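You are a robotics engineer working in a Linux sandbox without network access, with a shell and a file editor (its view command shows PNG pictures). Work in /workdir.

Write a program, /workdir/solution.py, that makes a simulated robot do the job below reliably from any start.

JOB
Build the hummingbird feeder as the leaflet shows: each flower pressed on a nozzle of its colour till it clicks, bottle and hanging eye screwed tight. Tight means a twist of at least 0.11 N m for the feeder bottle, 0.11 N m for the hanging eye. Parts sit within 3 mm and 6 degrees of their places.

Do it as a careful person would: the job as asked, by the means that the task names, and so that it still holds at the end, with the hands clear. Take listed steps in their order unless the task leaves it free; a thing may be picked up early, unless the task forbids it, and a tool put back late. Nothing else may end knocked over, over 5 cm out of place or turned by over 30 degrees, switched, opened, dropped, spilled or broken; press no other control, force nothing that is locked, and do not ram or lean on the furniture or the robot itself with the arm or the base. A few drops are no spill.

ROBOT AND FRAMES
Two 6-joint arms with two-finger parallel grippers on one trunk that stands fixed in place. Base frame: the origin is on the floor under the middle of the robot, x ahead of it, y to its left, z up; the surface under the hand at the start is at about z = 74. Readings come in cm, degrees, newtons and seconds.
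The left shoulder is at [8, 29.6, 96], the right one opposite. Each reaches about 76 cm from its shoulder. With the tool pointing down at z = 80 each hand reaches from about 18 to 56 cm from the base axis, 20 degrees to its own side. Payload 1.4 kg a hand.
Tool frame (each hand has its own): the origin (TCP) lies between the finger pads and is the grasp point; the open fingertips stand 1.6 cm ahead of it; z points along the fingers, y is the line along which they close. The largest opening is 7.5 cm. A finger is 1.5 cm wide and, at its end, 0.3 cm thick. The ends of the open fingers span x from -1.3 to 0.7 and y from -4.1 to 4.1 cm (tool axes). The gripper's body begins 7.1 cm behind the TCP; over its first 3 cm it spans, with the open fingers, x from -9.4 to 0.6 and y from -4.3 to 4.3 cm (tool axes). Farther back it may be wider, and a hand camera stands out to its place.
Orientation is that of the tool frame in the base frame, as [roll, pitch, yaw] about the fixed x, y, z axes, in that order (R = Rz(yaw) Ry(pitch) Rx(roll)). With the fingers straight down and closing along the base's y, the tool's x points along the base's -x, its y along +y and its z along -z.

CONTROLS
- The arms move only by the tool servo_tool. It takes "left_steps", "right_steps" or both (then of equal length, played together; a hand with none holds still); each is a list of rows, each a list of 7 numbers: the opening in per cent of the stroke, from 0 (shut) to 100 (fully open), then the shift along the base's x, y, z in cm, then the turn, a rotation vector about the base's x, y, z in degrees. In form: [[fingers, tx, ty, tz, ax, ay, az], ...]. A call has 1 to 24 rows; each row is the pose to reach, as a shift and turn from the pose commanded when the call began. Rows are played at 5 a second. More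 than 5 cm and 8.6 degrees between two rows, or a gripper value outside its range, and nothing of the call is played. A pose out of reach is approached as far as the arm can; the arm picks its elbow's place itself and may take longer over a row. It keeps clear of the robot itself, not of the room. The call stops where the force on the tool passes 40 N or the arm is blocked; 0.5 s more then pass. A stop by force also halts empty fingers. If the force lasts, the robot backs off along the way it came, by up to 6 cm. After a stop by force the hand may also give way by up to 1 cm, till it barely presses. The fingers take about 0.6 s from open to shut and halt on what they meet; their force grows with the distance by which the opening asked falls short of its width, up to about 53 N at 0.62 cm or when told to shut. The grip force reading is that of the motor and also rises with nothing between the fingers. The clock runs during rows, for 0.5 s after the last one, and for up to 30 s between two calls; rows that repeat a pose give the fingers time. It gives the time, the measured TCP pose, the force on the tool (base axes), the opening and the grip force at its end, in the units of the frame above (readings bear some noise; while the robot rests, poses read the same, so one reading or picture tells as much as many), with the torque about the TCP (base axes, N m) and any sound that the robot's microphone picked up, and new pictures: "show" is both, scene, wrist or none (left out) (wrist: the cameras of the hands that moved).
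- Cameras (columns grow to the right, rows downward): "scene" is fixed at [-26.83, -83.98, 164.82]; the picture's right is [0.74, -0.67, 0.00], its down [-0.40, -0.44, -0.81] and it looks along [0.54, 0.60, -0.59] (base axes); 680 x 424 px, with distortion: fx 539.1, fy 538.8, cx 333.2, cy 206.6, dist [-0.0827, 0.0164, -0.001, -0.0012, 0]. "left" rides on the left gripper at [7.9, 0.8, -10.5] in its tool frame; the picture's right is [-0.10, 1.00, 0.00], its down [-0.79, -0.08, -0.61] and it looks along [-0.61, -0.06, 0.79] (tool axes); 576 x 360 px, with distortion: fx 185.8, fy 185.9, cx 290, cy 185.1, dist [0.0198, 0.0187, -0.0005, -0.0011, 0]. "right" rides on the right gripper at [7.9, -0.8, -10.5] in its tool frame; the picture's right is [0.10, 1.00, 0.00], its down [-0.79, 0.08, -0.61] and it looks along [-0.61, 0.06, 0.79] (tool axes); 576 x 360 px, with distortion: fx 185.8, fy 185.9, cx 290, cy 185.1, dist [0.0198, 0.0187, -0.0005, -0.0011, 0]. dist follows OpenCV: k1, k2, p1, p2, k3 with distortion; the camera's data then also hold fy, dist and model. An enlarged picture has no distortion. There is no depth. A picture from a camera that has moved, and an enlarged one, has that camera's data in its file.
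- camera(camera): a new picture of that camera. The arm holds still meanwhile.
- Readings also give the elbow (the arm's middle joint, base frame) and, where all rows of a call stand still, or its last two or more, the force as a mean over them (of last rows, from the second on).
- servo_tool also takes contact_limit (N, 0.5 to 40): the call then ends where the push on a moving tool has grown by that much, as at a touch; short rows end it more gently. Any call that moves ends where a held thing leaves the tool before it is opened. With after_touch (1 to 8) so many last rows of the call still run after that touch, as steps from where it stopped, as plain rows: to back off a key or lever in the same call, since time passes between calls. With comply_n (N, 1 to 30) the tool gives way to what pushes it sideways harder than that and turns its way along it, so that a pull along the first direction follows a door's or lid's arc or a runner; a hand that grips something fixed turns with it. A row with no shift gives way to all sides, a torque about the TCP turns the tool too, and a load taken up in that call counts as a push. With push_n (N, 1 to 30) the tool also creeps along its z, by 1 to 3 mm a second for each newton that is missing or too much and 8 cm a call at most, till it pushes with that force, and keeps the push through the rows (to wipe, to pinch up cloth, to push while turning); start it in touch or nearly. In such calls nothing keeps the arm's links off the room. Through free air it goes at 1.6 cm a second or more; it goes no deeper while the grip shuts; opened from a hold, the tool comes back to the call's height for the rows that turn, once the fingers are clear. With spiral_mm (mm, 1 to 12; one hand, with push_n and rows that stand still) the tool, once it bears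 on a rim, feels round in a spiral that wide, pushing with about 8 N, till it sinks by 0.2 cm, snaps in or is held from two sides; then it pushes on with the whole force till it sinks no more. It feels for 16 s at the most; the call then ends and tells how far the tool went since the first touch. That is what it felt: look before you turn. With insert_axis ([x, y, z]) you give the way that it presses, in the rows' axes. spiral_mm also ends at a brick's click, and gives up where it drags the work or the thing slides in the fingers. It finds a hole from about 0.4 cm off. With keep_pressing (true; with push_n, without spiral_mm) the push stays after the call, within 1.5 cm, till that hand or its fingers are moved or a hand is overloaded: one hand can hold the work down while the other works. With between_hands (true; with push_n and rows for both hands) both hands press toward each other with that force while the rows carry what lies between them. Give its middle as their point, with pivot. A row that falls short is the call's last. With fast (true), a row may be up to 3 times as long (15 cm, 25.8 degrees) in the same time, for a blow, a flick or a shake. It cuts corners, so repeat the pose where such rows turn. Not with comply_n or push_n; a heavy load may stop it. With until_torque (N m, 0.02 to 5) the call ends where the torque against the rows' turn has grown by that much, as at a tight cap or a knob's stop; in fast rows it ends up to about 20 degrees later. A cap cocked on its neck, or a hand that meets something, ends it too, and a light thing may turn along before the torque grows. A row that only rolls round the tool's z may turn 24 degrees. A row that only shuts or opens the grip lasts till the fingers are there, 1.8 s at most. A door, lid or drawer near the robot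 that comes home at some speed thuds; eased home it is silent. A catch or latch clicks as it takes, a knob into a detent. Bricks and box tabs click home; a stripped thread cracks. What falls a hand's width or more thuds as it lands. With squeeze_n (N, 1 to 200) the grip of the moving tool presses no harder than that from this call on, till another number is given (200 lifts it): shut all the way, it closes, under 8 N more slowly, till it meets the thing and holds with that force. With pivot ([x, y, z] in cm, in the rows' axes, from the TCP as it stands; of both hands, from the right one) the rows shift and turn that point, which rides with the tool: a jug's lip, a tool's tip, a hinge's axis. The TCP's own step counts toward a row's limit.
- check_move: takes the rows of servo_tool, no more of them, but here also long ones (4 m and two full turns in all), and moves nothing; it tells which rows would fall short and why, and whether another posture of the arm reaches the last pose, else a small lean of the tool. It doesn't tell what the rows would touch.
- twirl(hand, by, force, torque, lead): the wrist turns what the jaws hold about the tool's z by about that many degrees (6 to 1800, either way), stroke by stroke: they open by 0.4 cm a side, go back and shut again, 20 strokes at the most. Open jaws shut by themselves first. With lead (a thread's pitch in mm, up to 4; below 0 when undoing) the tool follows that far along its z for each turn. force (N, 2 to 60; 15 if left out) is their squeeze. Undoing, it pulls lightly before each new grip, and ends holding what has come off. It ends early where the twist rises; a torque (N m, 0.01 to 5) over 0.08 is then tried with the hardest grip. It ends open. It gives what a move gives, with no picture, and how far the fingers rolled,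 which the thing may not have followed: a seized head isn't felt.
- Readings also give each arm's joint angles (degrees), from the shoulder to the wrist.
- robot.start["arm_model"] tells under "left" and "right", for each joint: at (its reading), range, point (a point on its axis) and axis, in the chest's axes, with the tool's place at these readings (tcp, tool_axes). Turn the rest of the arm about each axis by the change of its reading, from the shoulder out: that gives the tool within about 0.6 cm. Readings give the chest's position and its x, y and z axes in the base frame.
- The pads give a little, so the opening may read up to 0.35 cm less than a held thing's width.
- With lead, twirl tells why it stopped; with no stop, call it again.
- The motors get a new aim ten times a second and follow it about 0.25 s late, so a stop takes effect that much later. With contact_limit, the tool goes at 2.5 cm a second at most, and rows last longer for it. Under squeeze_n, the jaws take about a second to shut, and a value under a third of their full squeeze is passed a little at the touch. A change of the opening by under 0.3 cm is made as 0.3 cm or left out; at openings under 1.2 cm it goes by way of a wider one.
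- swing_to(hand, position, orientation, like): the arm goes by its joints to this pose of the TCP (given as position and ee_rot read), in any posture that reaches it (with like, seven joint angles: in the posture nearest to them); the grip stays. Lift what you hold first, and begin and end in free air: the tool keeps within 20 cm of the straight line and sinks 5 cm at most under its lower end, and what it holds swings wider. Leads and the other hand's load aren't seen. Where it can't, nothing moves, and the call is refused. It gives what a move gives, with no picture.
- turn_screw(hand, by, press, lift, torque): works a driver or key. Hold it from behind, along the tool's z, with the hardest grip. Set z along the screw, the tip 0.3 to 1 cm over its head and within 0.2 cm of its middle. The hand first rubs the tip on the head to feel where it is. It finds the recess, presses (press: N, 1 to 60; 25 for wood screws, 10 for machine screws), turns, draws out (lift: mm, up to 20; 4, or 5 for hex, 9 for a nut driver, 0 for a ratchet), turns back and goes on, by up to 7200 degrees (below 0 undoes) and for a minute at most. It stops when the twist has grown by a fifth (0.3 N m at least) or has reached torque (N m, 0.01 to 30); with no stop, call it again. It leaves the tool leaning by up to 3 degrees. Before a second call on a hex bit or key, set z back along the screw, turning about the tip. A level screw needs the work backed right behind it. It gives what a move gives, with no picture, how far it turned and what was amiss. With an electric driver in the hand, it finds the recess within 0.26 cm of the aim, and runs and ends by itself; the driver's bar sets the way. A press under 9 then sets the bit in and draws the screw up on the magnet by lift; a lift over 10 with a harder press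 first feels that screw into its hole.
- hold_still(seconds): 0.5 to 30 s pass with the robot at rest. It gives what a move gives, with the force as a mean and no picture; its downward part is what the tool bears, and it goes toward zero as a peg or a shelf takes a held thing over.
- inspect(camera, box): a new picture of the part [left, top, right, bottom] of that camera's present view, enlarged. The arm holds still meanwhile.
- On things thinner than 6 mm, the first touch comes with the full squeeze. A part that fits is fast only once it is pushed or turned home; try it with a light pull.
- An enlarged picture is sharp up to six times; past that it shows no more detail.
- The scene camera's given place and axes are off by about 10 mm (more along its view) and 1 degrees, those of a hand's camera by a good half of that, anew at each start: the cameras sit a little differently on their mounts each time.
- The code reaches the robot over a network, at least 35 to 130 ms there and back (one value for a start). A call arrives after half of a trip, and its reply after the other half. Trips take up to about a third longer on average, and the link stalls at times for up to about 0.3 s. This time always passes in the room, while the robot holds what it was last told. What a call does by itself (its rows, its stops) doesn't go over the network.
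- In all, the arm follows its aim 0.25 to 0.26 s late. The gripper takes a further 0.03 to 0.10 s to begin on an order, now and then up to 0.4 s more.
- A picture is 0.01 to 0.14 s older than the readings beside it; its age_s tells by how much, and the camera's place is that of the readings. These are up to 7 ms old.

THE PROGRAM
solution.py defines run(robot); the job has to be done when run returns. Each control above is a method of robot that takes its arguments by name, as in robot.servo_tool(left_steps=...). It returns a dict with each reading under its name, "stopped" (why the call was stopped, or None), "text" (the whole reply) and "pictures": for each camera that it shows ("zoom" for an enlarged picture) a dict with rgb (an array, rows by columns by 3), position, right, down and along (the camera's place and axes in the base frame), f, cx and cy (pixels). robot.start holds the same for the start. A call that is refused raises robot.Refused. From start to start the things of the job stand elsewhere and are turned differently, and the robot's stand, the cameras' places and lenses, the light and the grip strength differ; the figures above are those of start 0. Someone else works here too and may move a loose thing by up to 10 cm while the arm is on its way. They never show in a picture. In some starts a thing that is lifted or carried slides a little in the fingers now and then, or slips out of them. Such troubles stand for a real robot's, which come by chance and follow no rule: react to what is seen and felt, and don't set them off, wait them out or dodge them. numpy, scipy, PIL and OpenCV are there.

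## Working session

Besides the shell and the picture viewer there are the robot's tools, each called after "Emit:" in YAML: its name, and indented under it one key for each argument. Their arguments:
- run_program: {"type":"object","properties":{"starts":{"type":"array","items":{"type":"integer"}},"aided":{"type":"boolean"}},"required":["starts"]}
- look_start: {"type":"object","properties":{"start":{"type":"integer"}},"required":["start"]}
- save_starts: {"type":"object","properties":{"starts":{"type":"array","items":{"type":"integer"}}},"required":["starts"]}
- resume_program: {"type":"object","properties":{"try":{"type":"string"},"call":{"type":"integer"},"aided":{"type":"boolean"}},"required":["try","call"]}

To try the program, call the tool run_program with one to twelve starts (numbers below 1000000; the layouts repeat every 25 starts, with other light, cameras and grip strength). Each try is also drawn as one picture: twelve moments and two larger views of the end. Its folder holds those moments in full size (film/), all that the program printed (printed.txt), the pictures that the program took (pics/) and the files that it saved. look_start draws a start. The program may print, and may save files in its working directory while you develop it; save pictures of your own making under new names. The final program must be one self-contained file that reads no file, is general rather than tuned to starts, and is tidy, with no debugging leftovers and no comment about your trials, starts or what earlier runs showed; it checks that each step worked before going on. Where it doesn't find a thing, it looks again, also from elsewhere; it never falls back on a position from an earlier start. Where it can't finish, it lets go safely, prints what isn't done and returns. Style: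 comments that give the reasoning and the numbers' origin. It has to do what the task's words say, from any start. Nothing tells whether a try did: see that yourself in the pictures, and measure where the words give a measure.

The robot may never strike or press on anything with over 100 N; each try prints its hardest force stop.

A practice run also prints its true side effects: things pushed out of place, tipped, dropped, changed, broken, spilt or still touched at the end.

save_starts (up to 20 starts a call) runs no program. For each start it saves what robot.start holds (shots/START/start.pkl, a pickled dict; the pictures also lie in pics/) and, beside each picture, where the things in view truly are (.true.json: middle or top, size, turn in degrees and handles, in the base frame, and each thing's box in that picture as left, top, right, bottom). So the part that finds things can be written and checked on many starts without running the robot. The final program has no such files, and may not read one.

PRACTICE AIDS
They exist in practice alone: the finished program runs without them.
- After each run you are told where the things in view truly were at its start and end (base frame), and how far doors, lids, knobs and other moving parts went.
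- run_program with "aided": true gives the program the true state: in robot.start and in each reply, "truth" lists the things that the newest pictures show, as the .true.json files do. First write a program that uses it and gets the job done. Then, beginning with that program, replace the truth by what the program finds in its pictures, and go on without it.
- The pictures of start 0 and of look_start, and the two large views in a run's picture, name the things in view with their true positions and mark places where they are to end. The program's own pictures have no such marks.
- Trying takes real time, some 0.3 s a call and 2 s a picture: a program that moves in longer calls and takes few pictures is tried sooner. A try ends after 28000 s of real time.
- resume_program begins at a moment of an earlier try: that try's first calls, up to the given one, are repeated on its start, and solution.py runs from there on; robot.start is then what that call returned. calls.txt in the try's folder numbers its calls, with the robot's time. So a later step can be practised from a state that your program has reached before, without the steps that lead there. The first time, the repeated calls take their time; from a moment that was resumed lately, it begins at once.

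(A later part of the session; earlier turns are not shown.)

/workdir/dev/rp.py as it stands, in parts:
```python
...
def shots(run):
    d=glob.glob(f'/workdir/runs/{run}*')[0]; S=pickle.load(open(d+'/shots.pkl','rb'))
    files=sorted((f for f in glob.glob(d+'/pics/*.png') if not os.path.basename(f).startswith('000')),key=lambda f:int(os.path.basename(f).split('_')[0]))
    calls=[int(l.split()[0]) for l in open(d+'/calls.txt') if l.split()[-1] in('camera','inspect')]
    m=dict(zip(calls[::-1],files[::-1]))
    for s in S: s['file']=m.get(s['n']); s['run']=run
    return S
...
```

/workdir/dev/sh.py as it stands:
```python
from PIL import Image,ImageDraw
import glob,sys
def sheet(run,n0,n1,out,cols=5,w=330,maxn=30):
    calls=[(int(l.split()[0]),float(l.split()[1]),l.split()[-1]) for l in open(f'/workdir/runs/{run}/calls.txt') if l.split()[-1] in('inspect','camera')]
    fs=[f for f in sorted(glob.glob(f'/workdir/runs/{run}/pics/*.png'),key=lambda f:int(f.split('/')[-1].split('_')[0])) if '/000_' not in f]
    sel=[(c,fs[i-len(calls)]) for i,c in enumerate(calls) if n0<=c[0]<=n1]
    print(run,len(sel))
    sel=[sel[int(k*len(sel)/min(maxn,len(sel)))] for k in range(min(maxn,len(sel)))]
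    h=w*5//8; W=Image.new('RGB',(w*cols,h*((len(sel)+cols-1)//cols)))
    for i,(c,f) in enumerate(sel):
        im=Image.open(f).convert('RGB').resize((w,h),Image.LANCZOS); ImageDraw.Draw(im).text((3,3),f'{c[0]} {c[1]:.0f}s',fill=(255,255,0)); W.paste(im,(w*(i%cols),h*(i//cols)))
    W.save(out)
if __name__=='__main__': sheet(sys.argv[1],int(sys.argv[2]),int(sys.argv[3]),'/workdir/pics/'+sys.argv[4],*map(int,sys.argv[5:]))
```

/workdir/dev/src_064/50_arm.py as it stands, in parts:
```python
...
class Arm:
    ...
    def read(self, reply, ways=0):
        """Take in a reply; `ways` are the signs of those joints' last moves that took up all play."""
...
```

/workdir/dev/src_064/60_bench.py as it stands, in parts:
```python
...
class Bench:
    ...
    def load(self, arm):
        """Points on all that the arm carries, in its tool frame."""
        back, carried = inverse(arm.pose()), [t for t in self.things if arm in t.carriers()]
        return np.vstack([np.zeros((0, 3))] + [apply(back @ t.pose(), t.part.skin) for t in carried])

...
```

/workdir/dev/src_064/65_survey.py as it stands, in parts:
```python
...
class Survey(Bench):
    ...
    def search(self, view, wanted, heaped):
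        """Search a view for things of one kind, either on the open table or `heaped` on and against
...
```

View /workdir/pics/a.png

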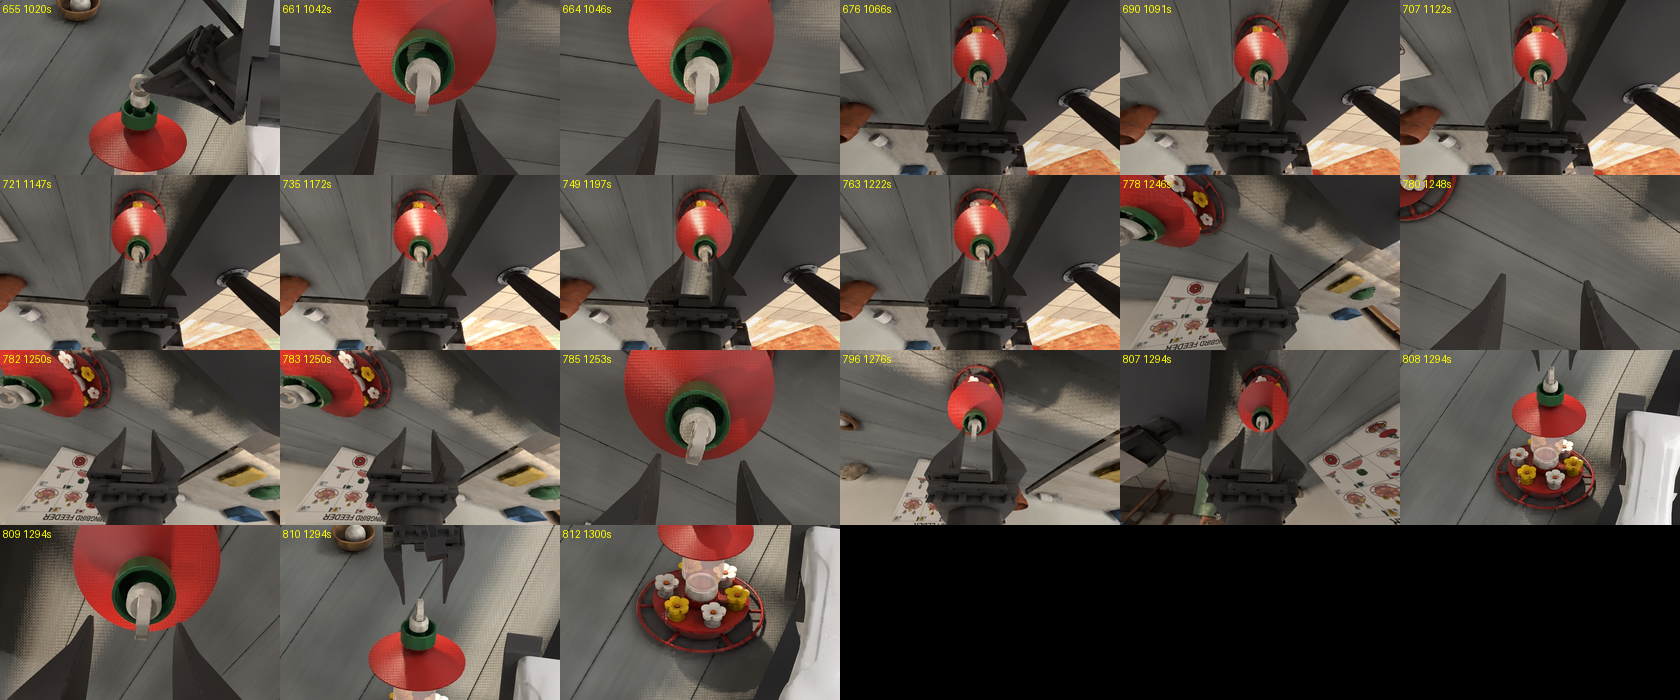

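```bash
cd /workdir; python3 - <<'E'
import json,glob
run='065_start611'
calls=[int(l.split()[0]) for l in open(f'runs/{run}/calls.txt') if l.split()[-1] in('inspect','camera')]
fs=[f for f in sorted(glob.glob(f'runs/{run}/pics/*.png'),key=lambda f:int(f.split('/')[-1].split('_')[0])) if '/000_' not in f]
for n in (749,763,778,780,782,783,785,796,807):
    f=fs[calls.index(n)-len(calls)]; d=json.load(open(f[:-4]+'.json'))
    import numpy as np
    p,r,dn,al=[np.array(d[k]) for k in('position','right','down','along')]
    R=np.c_[r,dn,al]@np.linalg.inv(np.array([[.1,1,0],[-.79,.08,-.61],[-.61,.06,.79]]).T)
    print(n,f.split('/')[-1],'tcp',(p-R@[7.9,-.8,-10.5]).round(1),'z',R[:,2].round(2),'x',R[:,0].round(2))
E
ls runs/065_start611/film; for r in 056_start12 061_start512; do grep -B7 -A2 "servo_tool stopped.*passed its limit" runs/$r/log.txt | grep -v "fit\[" | cut -c1-190; echo; done; grep -h "passed its limit at" runs/*/printed.txt runs/*/log.txt 2>/dev/null | grep -o "^[a-z 0-9]*: the [a-z]* hand\|limit at [0-9]* N" | paste -sd' ' | cut -c1-1500
```

```text
749 807_right.png tcp [30.9 -6.  97.8] z [ 0.04  0.07 -1.  ] x [ 0.11 -0.99 -0.07]
763 821_right.png tcp [30.3 -6.3 97.8] z [ 0.04  0.08 -1.  ] x [ 0.09 -0.99 -0.07]
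778 837_right.png tcp [ 30.5  -8.  101.2] z [ 0.04  0.21 -0.98] x [-0.91 -0.39 -0.12]
780 839_zoom.png tcp [ 29.8  -6.7 100.9] z [ 0.04  0.07 -1.  ] x [-0.9  -0.42 -0.07]
782 841_right.png tcp [ 29.8  -6.7 100.9] z [ 0.04  0.07 -1.  ] x [-0.9  -0.42 -0.07]
783 842_right.png tcp [ 29.8  -6.7 100.9] z [ 0.04  0.07 -1.  ] x [-0.9  -0.42 -0.07]
785 844_zoom.png tcp [ 36.3 -25.8 100.9] z [ 0.09  0.02 -1.  ] x [-0.9  -0.42 -0.09]
796 855_right.png tcp [30.9 -7.5 98.2] z [ 0.05  0.06 -1.  ] x [-0.97 -0.23 -0.07]
807 866_right.png tcp [ 30.   -8.7 100.3] z [ 0.01  0.02 -1.  ] x [-0.36  0.93  0.01]
00_0s.png
01_45s.png
02_95s.png
03_145s.png
04_204s.png
05_288s.png
06_449s.png
07_623s.png
08_771s.png
09_901s.png
10_1114s.png
11_1300s.png
   [58] r n3 at[54.82 -4.71 81.46] off[-0.29 -0.56 -0.28] F[-8.0, -3.9, -1.5] T[-0.02, 0.03, -0.02] g4.64  
   [60] r n8 at[54.57 -5.07 80.88] off[-0.32 -0.58 -0.67] F[-23.7, -12.6, -4.5] T[0.05, -0.03, 0.08] g4.64  
   [61] servo_tool stopped in row 2 (right hand): the force on the tool passed its limit at 40 N (the readings are from after the stop); the commanded pose is now the measured one {}
basin: the right hand was stopped: stopped in row 2 (right hand): the force on the tool passed its limit at 40 N (the readings are from after the stop); the commanded pose is now the measure
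  [61] recover 

   [65] r n13 at[53.37 -5.19 89.9 ] off[ 0.24 -0.31 -0.49] F[8.9, 4.5, 1.4] T[-0.03, 0.1, 0.05] g4.57  
SER 3 71 [42. 66. 35.] [q0.8 r-0.9 z-1.1 p1.5 read-0.3] [q0.8 r-0.7 z-0.9 p1.3 read-0.6] [q0.8 r-0.6 z-0.9 p1.3 read-0.9] [q0.8 r-0.5 z-0.7 p0.9 read-0.5]
   [70] r n18 at[53.53 -5.68 88.78] off[0.05 0.42 0.69] F[-4.8, -1.4, -0.6] T[-0.01, -0.04, -0.04] g4.57  
SER 2 54 [57. 39. 59.] [q0.8 r0.9 z-0.0 p0.3 read0.0] [q0.8 r0.9 z-0.0 p0.3 read0.0] [q0.8 r0.9 z-0.0 p0.3 read0.0] [q0.8 r0.9 z-0.0 p0.3 read0.0]
   [75] r n10 at[55.89 -4.59 83.9 ] off[-1.   -0.2  -1.24] F[-28.8, -15.1, -6.7] T[0.05, -0.05, -0.01] g4.57  
SER the right hand was held back by 2.0 cm
SER 2 56 [67. 30. 56.] [q0.8 r3.1 z1.5 p-2.4 read0.6] [q0.8 r3.1 z1.5 p-2.4 read1.3] [q0.8 r3.1 z1.5 p-2.4 read2.4] [q0.8 r3.1 z1.5 p-2.4 read2.4]
   [80] servo_tool stopped in row 2 (right hand): the force on the tool passed its limit at 40 N (the readings are from after the stop); the commanded pose is now the measured one {}
SER the right hand was stopped: stopped in row 2 (right hand): the force on the tool passed its limit at 40 N (the readings are from after the stop); the commanded pose is now the measured o
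SER 2 60 [70. 30. 58.] [q0.8 r0.9 z-1.0 p2.5 read0.4] [q0.9 r0.7 z-1.2 p2.7 read0.7] [q0.8 r0.4 z-1.5 p3.2 read-0.4] [q0.8 r0.3 z-1.7 p3.5 read-1.1]

limit at 40 N bottle: the right hand limit at 40 N limit at 69 N hanging eye: the right hand limit at 224 N limit at 40 N limit at 40 N limit at 40 N hanging eye: the right hand limit at 40 N limit at 40 N hanging eye: the right hand limit at 40 N limit at 40 N limit at 40 N limit at 40 N limit at 40 N limit at 40 N limit at 40 N limit at 40 N basin: the right hand limit at 40 N limit at 40 N basin: the right hand limit at 40 N limit at 40 N basin: the right hand limit at 40 N limit at 40 N limit at 40 N limit at 40 N hanging eye: the right hand limit at 40 N
```

```bash
cd /workdir; dev/pp 2 800 065_start611:763,778,785,796
```

```text
(no output)
```

View /workdir/pics/a.png

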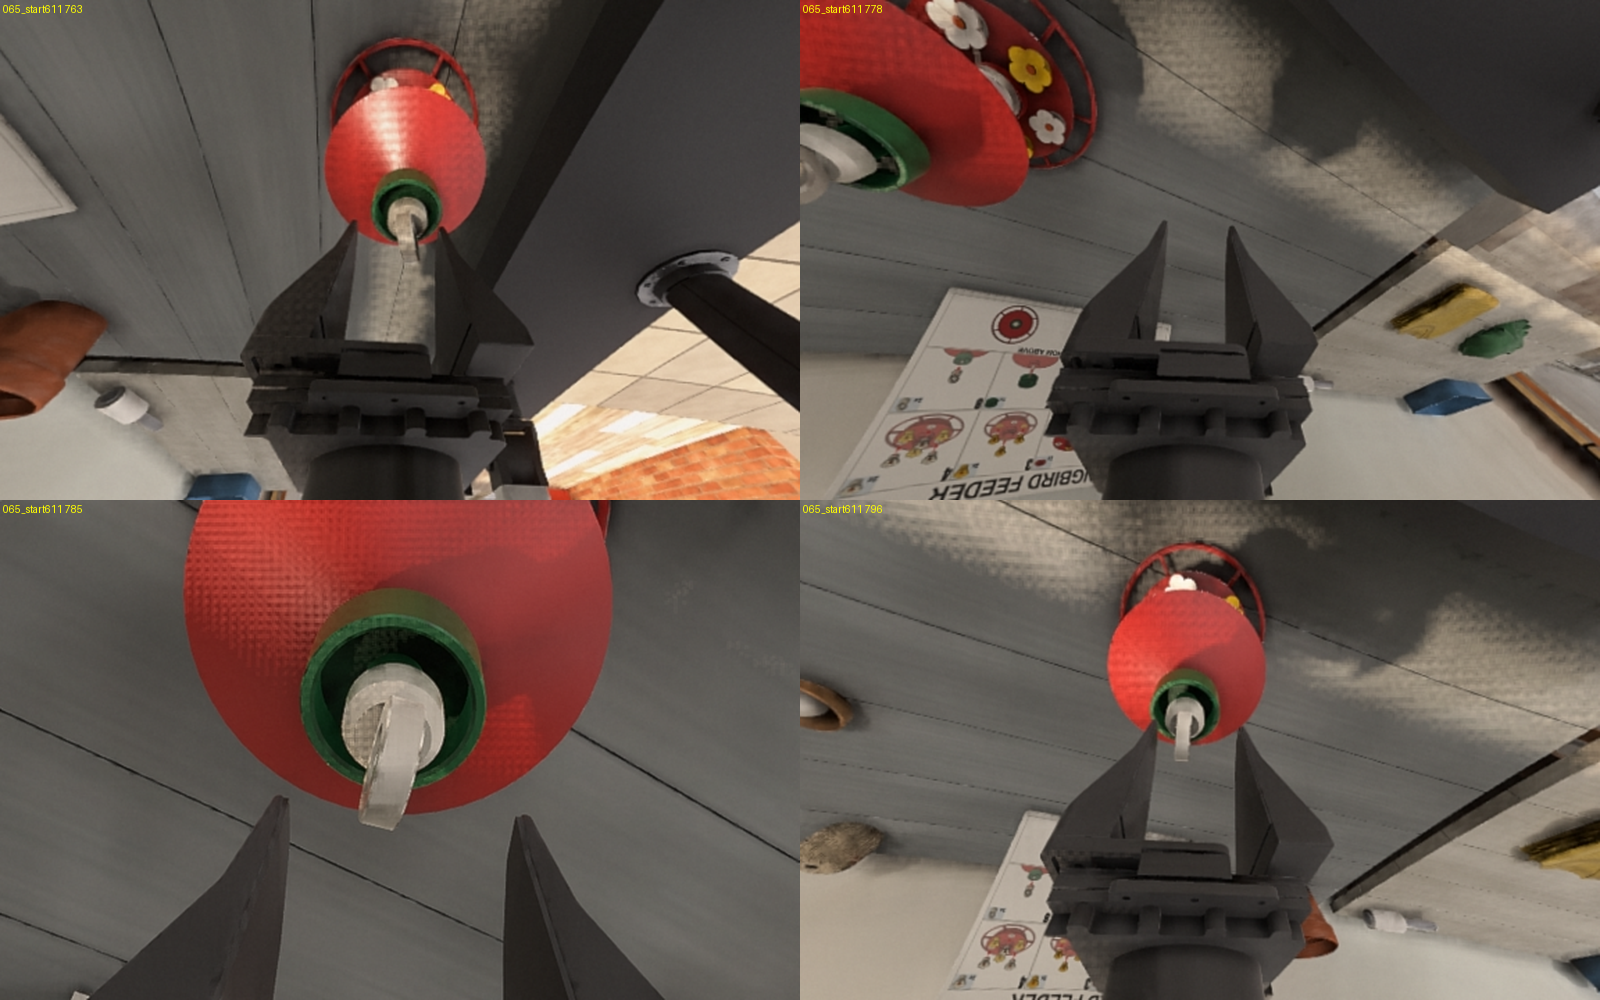

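```bash
cd /workdir; grep -l "^\(bottle\|hanging eye\): the .* hand was stopped" runs/*/log.txt runs/*/printed.txt 2>/dev/null; for f in $(grep -l "^\(bottle\|hanging eye\): the .* hand was stopped.*passed its limit" runs/*/log.txt | grep -v 063_); do echo "== $f"; grep -v "fit\[" $f | grep -B6 -A2 "servo_tool stopped.*passed its limit" | cut -c1-150; done | head -70; grep -l "limit at 69" runs/*/*.txt
```

```text
runs/038_start126/log.txt
runs/038_start129/log.txt
runs/038_start135/log.txt
runs/059_start518/log.txt
runs/063_start539/log.txt
runs/050_start16/printed.txt
runs/065_start611/printed.txt
== runs/038_start126/log.txt
   [646] r n3 at[30.   -7.5  97.55] off[ 0.1  -0.17 -0.25] F[1.5, 1.1, 0.1] T[-0.02, 0.06, -0.02] g0.76 {'squeeze_n': 40} 
  [646] close_on right hanging eye slant-0 tilt1 at[30 -8 98] gap 0.76
   [647] r n4 at[29.96 -7.43 97.41] off[ 0.76 -0.27  1.62] F[4.9, 4.5, 11.1] T[-0.16, 0.25, -0.02] g0.76  
   [648] r n8 at[29.91 -7.43 97.44] off[-0.13 -0.23  2.09] F[-3.4, -2.1, 6.9] T[0.04, -0.1, 0.12] g0.76  
   [649] r n9 at[29.82 -7.4  97.38] off[-0.55  0.07  1.47] F[2.6, 3.9, 10.6] T[-0.28, 0.2, 0.05] g0.76  
   [650] r n13 at[29.94 -7.27 97.35] off[-0.32  0.72  1.51] F[2.3, 3.9, 8.8] T[-0.03, -0.16, 0.13] g0.76  
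   [651] servo_tool stopped in row 11 (right hand): the force on the tool passed its limit at 40 N (the readings are from after the stop); the command
   [652] servo_tool None {'stops so far': '1, the hardest at 40 N'}
   [652] r n2 at[29.58 -7.68 97.34] off[ 0.03 -0.03 -0.  ] F[-0.6, -1.5, 0.7] T[0.02, 0.02, -0.01] g0.76  
== runs/038_start135/log.txt
   [617] r n5 at[30.19 -7.75 97.66] off[ 0.01 -0.03 -0.17] F[3.4, 1.4, 1.9] T[-0.03, 0.03, 0.01] g4.75  
   [618] r n3 at[30.17 -7.75 97.71] off[-0.01 -0.03 -0.12] F[1.7, 1.0, 1.4] T[0.07, 0.06, 0.03] g0.76 {'squeeze_n': 40} 
  [618] close_on right hanging eye slant-0 tilt0 at[30 -8 98] gap 0.76
   [619] r n5 at[30.06 -7.68 97.56] off[ 1.33 -0.64  2.86] F[0.5, -1.3, 12.9] T[0.04, 0.12, 0.01] g0.76  
   [620] r n12 at[30.18 -7.58 97.51] off[ 0.07 -0.66  3.64] F[-2.3, -2.6, 16.7] T[0.0, 0.04, 0.3] g0.76  
   [621] r n13 at[30.08 -7.56 97.54] off[-0.54  0.01  2.97] F[1.3, 3.2, 17.5] T[-0.1, -0.06, 0.29] g0.76  
   [622] servo_tool stopped in row 8 (right hand): the force on the tool passed its limit at 40 N (the readings are from after the stop); the commande
   [623] servo_tool None {'stops so far': '1, the hardest at 40 N'}
   [623] r n2 at[29.89 -7.71 97.68] off[ 0.03 -0.01  0.01] F[-0.2, -1.2, 0.6] T[-0.05, 0.04, 0.04] g0.78  
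runs/052_start19/printed.txt
```

```bash
cd /workdir; for s in 536 537 539 541; do echo == $s; grep "\] stroke" runs/063_start$s/log.txt | sed 's/stroke right//; s/hanging eye bottle/eye/; s/bottle basin/bottle/' | cut -c1-130; done; python3 dev/sh.py 065_start613 520 680 a.png 6 280 42
```

```text
== 536
  [365]  bottle  push10 [0.06, 0.08, 0.13, 0.1, 0.07, 0.06] z89.04 224/0
  [380]  bottle  push10 [0.06, 0.05, 0.07, 0.08, 0.1, 0.09] z89.01 448/0
  [394]  bottle  push10 [0.09, 0.09, 0.07, 0.13, 0.05] z88.68 658/0
  [409]  bottle  push10 [0.08, 0.04, 0.1, 0.1, 0.02, 0.11] z88.49 875/0
  [429]  bottle  push20 [0.06, 0.29, 0.35, 0.24, 0.28, 0.3] z88.43 1099/0
  [566]  eye  push10 [0.02, 0.13, 0.08] z98.10 1099/119
  [580]  eye  push10 [0.1, 0.07, 0.07, 0.04, 0.09] z97.88 1099/294
  [594]  eye  push10 [0.06, 0.08, 0.13, 0.05, 0.06] z97.89 1099/476
  [608]  eye  push10 [0.05, 0.02, 0.09, 0.05, 0.1] z97.74 1099/658
  [622]  eye  push10 [0.09, 0.12, 0.13, 0.1, 0.1] z97.27 1099/833
  [636]  eye  push10 [0.02, 0.1, 0.08, 0.11, 0.1] z97.43 1099/1015
  [650]  eye  push10 [0.04, 0.07, 0.16, 0.21, 0.31] z97.43 1099/1197
  [665]  eye  push20 [0.29, 0.27, 0.33, 0.26, 0.29] z97.45 1099/1379
== 537
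  [428]  bottle  push10 [0.01, 0.09, 0.09, 0.06, 0.09, 0.1] z88.99 217/0
  [442]  bottle  push10 [0.05, 0.07, 0.11, 0.1, 0.08] z88.87 427/0
  [457]  bottle  push10 [0.02, 0.04, 0.06, 0.09, 0.07, 0.08] z88.53 644/0
  [474]  bottle  push10 [0.03, 0.05, 0.04, 0.09, 0.12, 0.12] z88.60 868/0
  [490]  bottle  push20 [0.05, 0.29, 0.24, 0.32, 0.24, 0.28] z88.30 1092/0
  [616]  eye  push10 [0.08, 0.06] z98.19 1092/49
  [630]  eye  push10 [0.06, 0.11, 0.09, 0.08, 0.14] z97.95 1092/231
  [644]  eye  push10 [0.01, 0.06, 0.1, 0.04, 0.08] z97.42 1092/406
  [658]  eye  push10 [0.05, 0.09, 0.06, 0.08, 0.07] z97.19 1092/588
  [673]  eye  push10 [0.08, 0.05, 0.1, 0.12, 0.14] z97.26 1092/770
  [687]  eye  push10 [0.06, 0.09, 0.07, 0.08, 0.08] z97.19 1092/945
  [701]  eye  push10 [0.06, 0.09, 0.06, 0.16, 0.21] z96.98 1092/1127
  [718]  eye  push20 [0.26, 0.25, 0.32, 0.26, 0.36] z96.93 1092/1309
== 539
  [386]  bottle  push10 [0.08, 0.13, 0.04, 0.08, 0.05, 0.07] z89.21 217/0
  [402]  bottle  push10 [0.14, 0.06, 0.07, 0.06, 0.04, 0.02] z88.92 441/0
  [417]  bottle  push10 [0.09, 0.07, 0.08, 0.06, 0.09, 0.09] z88.68 665/0
  [432]  bottle  push10 [0.07, 0.09, 0.09, 0.06, 0.06, 0.03] z88.50 889/0
  [447]  bottle  push20 [0.26, 0.35, 0.34, 0.29, 0.25] z88.41 1099/0
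  [558]  eye  push10 [0.09, 0.07, 0.04, 0.05, 0.06] z97.59 1099/196
  [572]  eye  push10 [0.08, 0.07, 0.09, 0.07, 0.06] z98.03 1099/378
  [587]  eye  push10 [0.1, 0.1, 0.04, 0.08, 0.05] z97.26 1099/560
  [601]  eye  push10 [0.07, 0.07, 0.1, 0.05, 0.05] z97.60 1099/742
  [615]  eye  push10 [0.11, 0.08, 0.1, 0.05, 0.07] z97.12 1099/917
  [630]  eye  push10 [0.09, 0.06, 0.07, 0.08, 0.11] z97.55 1099/1099
  [662]  eye  push20 [0.3, 0.26] z97.29 1099/1169
== 541
  [403]  bottle  push10 [0.07, 0.11, 0.09, 0.06, 0.1, 0.05] z89.03 217/0
  [418]  bottle  push10 [0.07, 0.1, 0.04, 0.06, 0.08, 0.07] z88.88 441/0
  [433]  bottle  push10 [0.1, 0.05, 0.05, 0.04, 0.05, 0.11] z88.62 665/0
  [448]  bottle  push10 [0.05, 0.1, 0.08, 0.07, 0.06] z88.39 875/0
  [462]  bottle  push20 [0.23, 0.36, 0.32, 0.27, 0.26] z88.40 1085/0
  [580]  eye  push10 [0.05, 0.04, 0.07] z97.68 1085/126
  [595]  eye  push10 [0.05, 0.07, 0.07, 0.05, 0.05] z97.60 1085/301
  [610]  eye  push10 [0.07, 0.05, 0.06, 0.08, 0.07] z97.85 1085/483
  [624]  eye  push10 [0.08, 0.09, 0.05, 0.06, 0.07] z97.33 1085/665
  [638]  eye  push10 [0.11, 0.03, 0.11, 0.04, 0.04] z97.09 1085/840
  [652]  eye  push10 [0.06, 0.07, 0.06, 0.05, 0.01] z97.50 1085/1022
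  [666]  eye  push10 [0.05, 0.15, 0.21, 0.12, 0.19] z96.94 1085/1204
  [681]  eye  push20 [0.31, 0.29, 0.29, 0.29, 0.21] z97.39 1085/1386
065_start613 63
```

View /workdir/pics/a.png

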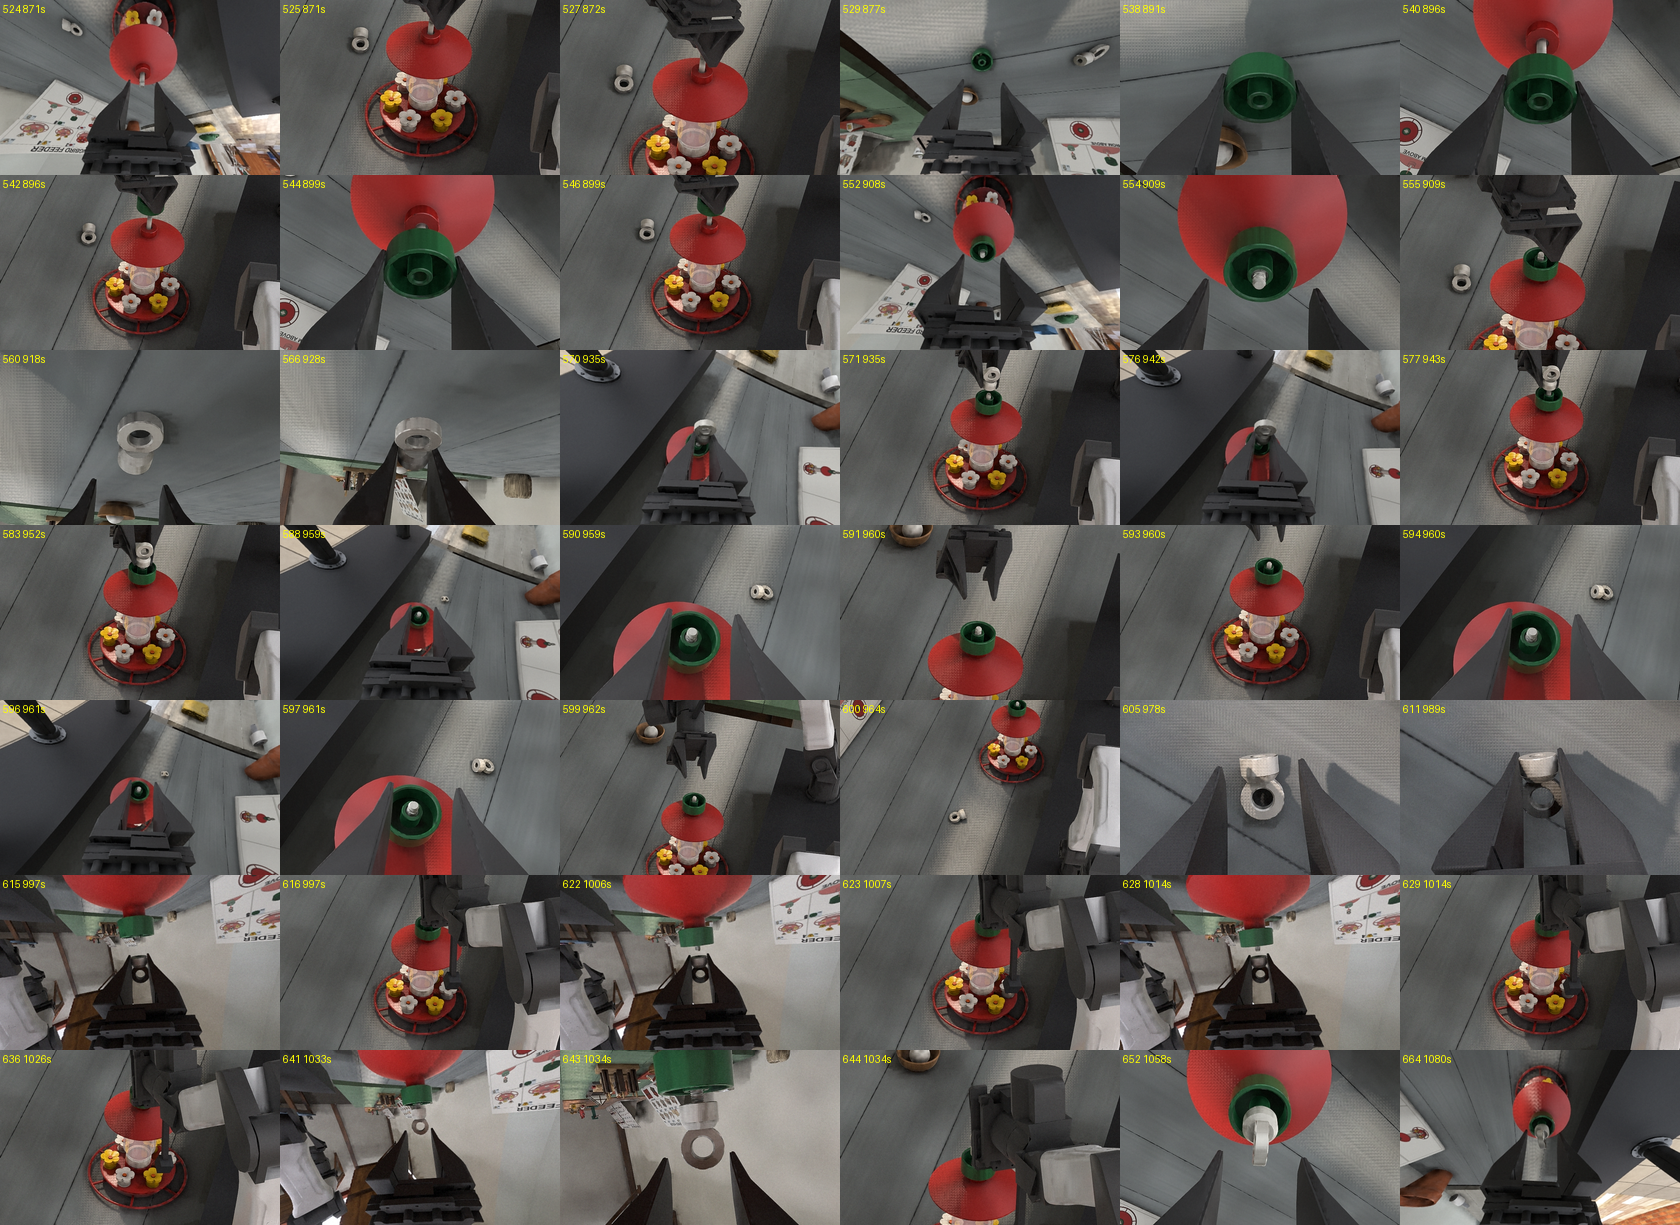

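```bash
cd /workdir; cat > dev/y4.py <<'E'
import re,glob,pickle,numpy as np
np.set_printoptions(precision=2,suppress=True)
rows=[]
for d in sorted(glob.glob('/workdir/runs/06[23]_*')+glob.glob('/workdir/runs/05[89]_*')):
    t=open(d+'/log.txt').read()
    if 'STEP hanging' not in t: continue
    L=t.split('STEP hanging')[1].split('touch_on')[0].split('\n')
    k=max(i for i,l in enumerate(L) if 'close_on' in l)
    al=[l for l in L if ' align ' in l][-1]; n=int(re.search(r'\[(\d+)\]',al).group(1))
    err=np.array(re.search(r'err\[(.*?)\]',al).group(1).split(),float)
    s=[s for s in pickle.load(open(d+'/shots.pkl','rb')) if s['name']=='hanging eye' and s['cam']!='scene' and s['n']<=n][-1]
    sc=[s for s in pickle.load(open(d+'/shots.pkl','rb')) if s['cam']=='scene' and s['n']<=n][-1]
    p=s['T'][:3,3]; ray=p-s['C'][:3,3]; ray/=np.linalg.norm(ray); side=s['C'][:3,0]; up=np.cross(side,ray)
    h=np.cross([0,0,1],side); h/=np.linalg.norm(h); h*=np.sign(h@s['C'][:3,2])
    v=p-sc['C'][:3,3]; v[2]=0; v/=np.linalg.norm(v)
    rows.append((int(re.search(r'slant(\S+)',L[k]).group(1)),d[-12:-9]+'_'+d[-3:],np.array([err@ray,err@side,err@up]),err@h,err@v,h[:2],ray[2],al.split()[-1]))
for r in sorted(rows,key=lambda r:r[0]): print(r[0],r[1],'ray/side/up',r[2],'fwd %.2f scene %.2f'%r[3:5],r[5],'%.2f'%r[6],r[7])
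E
python3 dev/y4.py
```

```text
-66 059_522 ray/side/up [0.31 0.11 0.13] fwd 0.27 scene -0.30 [-0.43  0.9 ] -0.86 tilt4
-66 062_522 ray/side/up [0.22 0.04 0.01] fwd 0.12 scene -0.13 [-0.4   0.92] -0.87 tilt1
-63 059_513 ray/side/up [ 0.11  0.06 -0.02] fwd 0.03 scene -0.07 [ 0.91 -0.41] -0.88 tilt1
-62 063_538 ray/side/up [0.3  0.11 0.18] fwd 0.29 scene -0.28 [-0.33  0.94] -0.91 tilt5
-59 058_510 ray/side/up [ 0.29  0.06 -0.  ] fwd 0.10 scene -0.07 [-0.64 -0.76] -0.93 tilt1
-59 058_511 ray/side/up [ 0.21 -0.01 -0.1 ] fwd -0.02 scene -0.01 [ 0.98 -0.18] -0.94 tilt1
-59 059_519 ray/side/up [ 0.27  0.08 -0.  ] fwd 0.11 scene -0.13 [-0.47  0.88] -0.92 tilt1
-59 059_521 ray/side/up [ 0.24  0.1  -0.01] fwd 0.07 scene -0.14 [ 0.85 -0.52] -0.94 tilt1
-59 063_541 ray/side/up [0.21 0.1  0.09] fwd 0.16 scene -0.17 [ 0.88 -0.48] -0.92 tilt1
-59 063_546 ray/side/up [ 0.16 -0.09  0.07] fwd 0.13 scene -0.15 [-0.45  0.89] -0.92 tilt0
-58 058_500 ray/side/up [0.24 0.07 0.06] fwd 0.14 scene -0.16 [-0.59  0.81] -0.93 tilt2
-58 058_507 ray/side/up [ 0.16 -0.03 -0.13] fwd -0.05 scene -0.05 [-0.53  0.84] -0.91 tilt0
-58 058_508 ray/side/up [ 0.1  -0.    0.15] fwd 0.18 scene -0.15 [-0.57  0.82] -0.92 tilt1
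-58 059_515 ray/side/up [0.25 0.06 0.05] fwd 0.13 scene -0.12 [ 0.89 -0.45] -0.93 tilt1
-58 059_516 ray/side/up [ 0.35  0.06 -0.22] fwd -0.06 scene 0.06 [-0.59  0.81] -0.91 tilt1
-58 059_518 ray/side/up [0.18 0.05 0.14] fwd 0.19 scene -0.20 [-0.49  0.87] -0.94 tilt1
-58 062_519 ray/side/up [0.24 0.05 0.15] fwd 0.23 scene -0.24 [-0.52  0.85] -0.92 tilt1
-58 063_542 ray/side/up [0.09 0.03 0.15] fwd 0.17 scene -0.16 [-0.55  0.84] -0.94 tilt1
-58 063_543 ray/side/up [0.2  0.09 0.  ] fwd 0.08 scene -0.06 [-0.49  0.87] -0.93 tilt1
-57 063_536 ray/side/up [0.15 0.02 0.07] fwd 0.12 scene -0.07 [ 0.78 -0.62] -0.94 tilt1
-57 063_540 ray/side/up [ 0.22 -0.02  0.2 ] fwd 0.27 scene 0.19 [-0.51  0.86] -0.94 tilt1
-52 059_517 ray/side/up [ 0.19 -0.06  0.07] fwd 0.13 scene -0.14 [-0.59  0.81] -0.93 tilt0
67 058_504 ray/side/up [0.12 0.2  0.01] fwd 0.12 scene -0.21 [0.67 0.74] 0.18 tilt1
67 059_514 ray/side/up [0.21 0.15 0.15] fwd 0.23 scene -0.26 [0.7  0.71] 0.12 tilt1
67 059_523 ray/side/up [ 0.09 -0.1   0.16] fwd 0.13 scene 0.01 [0.7  0.71] 0.18 tilt1
67 062_514 ray/side/up [0.25 0.17 0.13] fwd 0.27 scene -0.30 [0.69 0.72] 0.11 tilt1
67 063_539 ray/side/up [0.18 0.16 0.09] fwd 0.19 scene -0.24 [0.77 0.64] 0.22 tilt1
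67 063_547 ray/side/up [0.48 0.21 0.24] fwd 0.48 scene -0.46 [0.61 0.79] -0.01 tilt10
68 058_502 ray/side/up [ 0.17 -0.17  0.03] fwd 0.17 scene -0.24 [ 0.44 -0.9 ] 0.20 tilt0
68 058_503 ray/side/up [0.16 0.27 0.06] fwd 0.17 scene -0.31 [0.65 0.76] 0.18 tilt0
68 062_523 ray/side/up [-0.77  0.08  0.76] fwd -0.60 scene -0.39 [0.7  0.72] 0.20 tilt1
69 058_501 ray/side/up [0.2  0.17 0.16] fwd 0.22 scene -0.27 [0.63 0.78] 0.17 tilt0
69 058_506 ray/side/up [0.18 0.16 0.11] fwd 0.19 scene -0.24 [0.72 0.69] 0.17 tilt0
69 058_509 ray/side/up [-0.04  0.04  0.16] fwd -0.01 scene 0.00 [0.71 0.7 ] 0.18 tilt0
69 059_520 ray/side/up [ 0.04 -0.05  0.14] fwd 0.06 scene 0.02 [0.74 0.68] 0.13 tilt0
69 063_548 ray/side/up [ 0.07 -0.05  0.14] fwd 0.10 scene 0.02 [0.71 0.7 ] 0.21 tilt1
70 058_505 ray/side/up [0.08 0.25 0.14] fwd 0.10 scene -0.25 [0.72 0.69] 0.18 tilt0
76 063_545 ray/side/up [0.28 0.09 0.14] fwd 0.31 scene -0.29 [0.41 0.91] 0.34 tilt1
77 059_512 ray/side/up [0.15 0.1  0.15] fwd 0.19 scene 0.18 [0.12 0.99] 0.29 tilt1
77 062_512 ray/side/up [0.2  0.04 0.14] fwd 0.23 scene 0.23 [0.27 0.96] 0.28 tilt1
77 062_537 ray/side/up [ 0.25 -0.03  0.09] fwd 0.26 scene 0.25 [0.32 0.95] 0.35 tilt1
77 063_537 ray/side/up [0.26 0.08 0.12] fwd 0.29 scene 0.30 [0.37 0.93] 0.33 tilt1
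```

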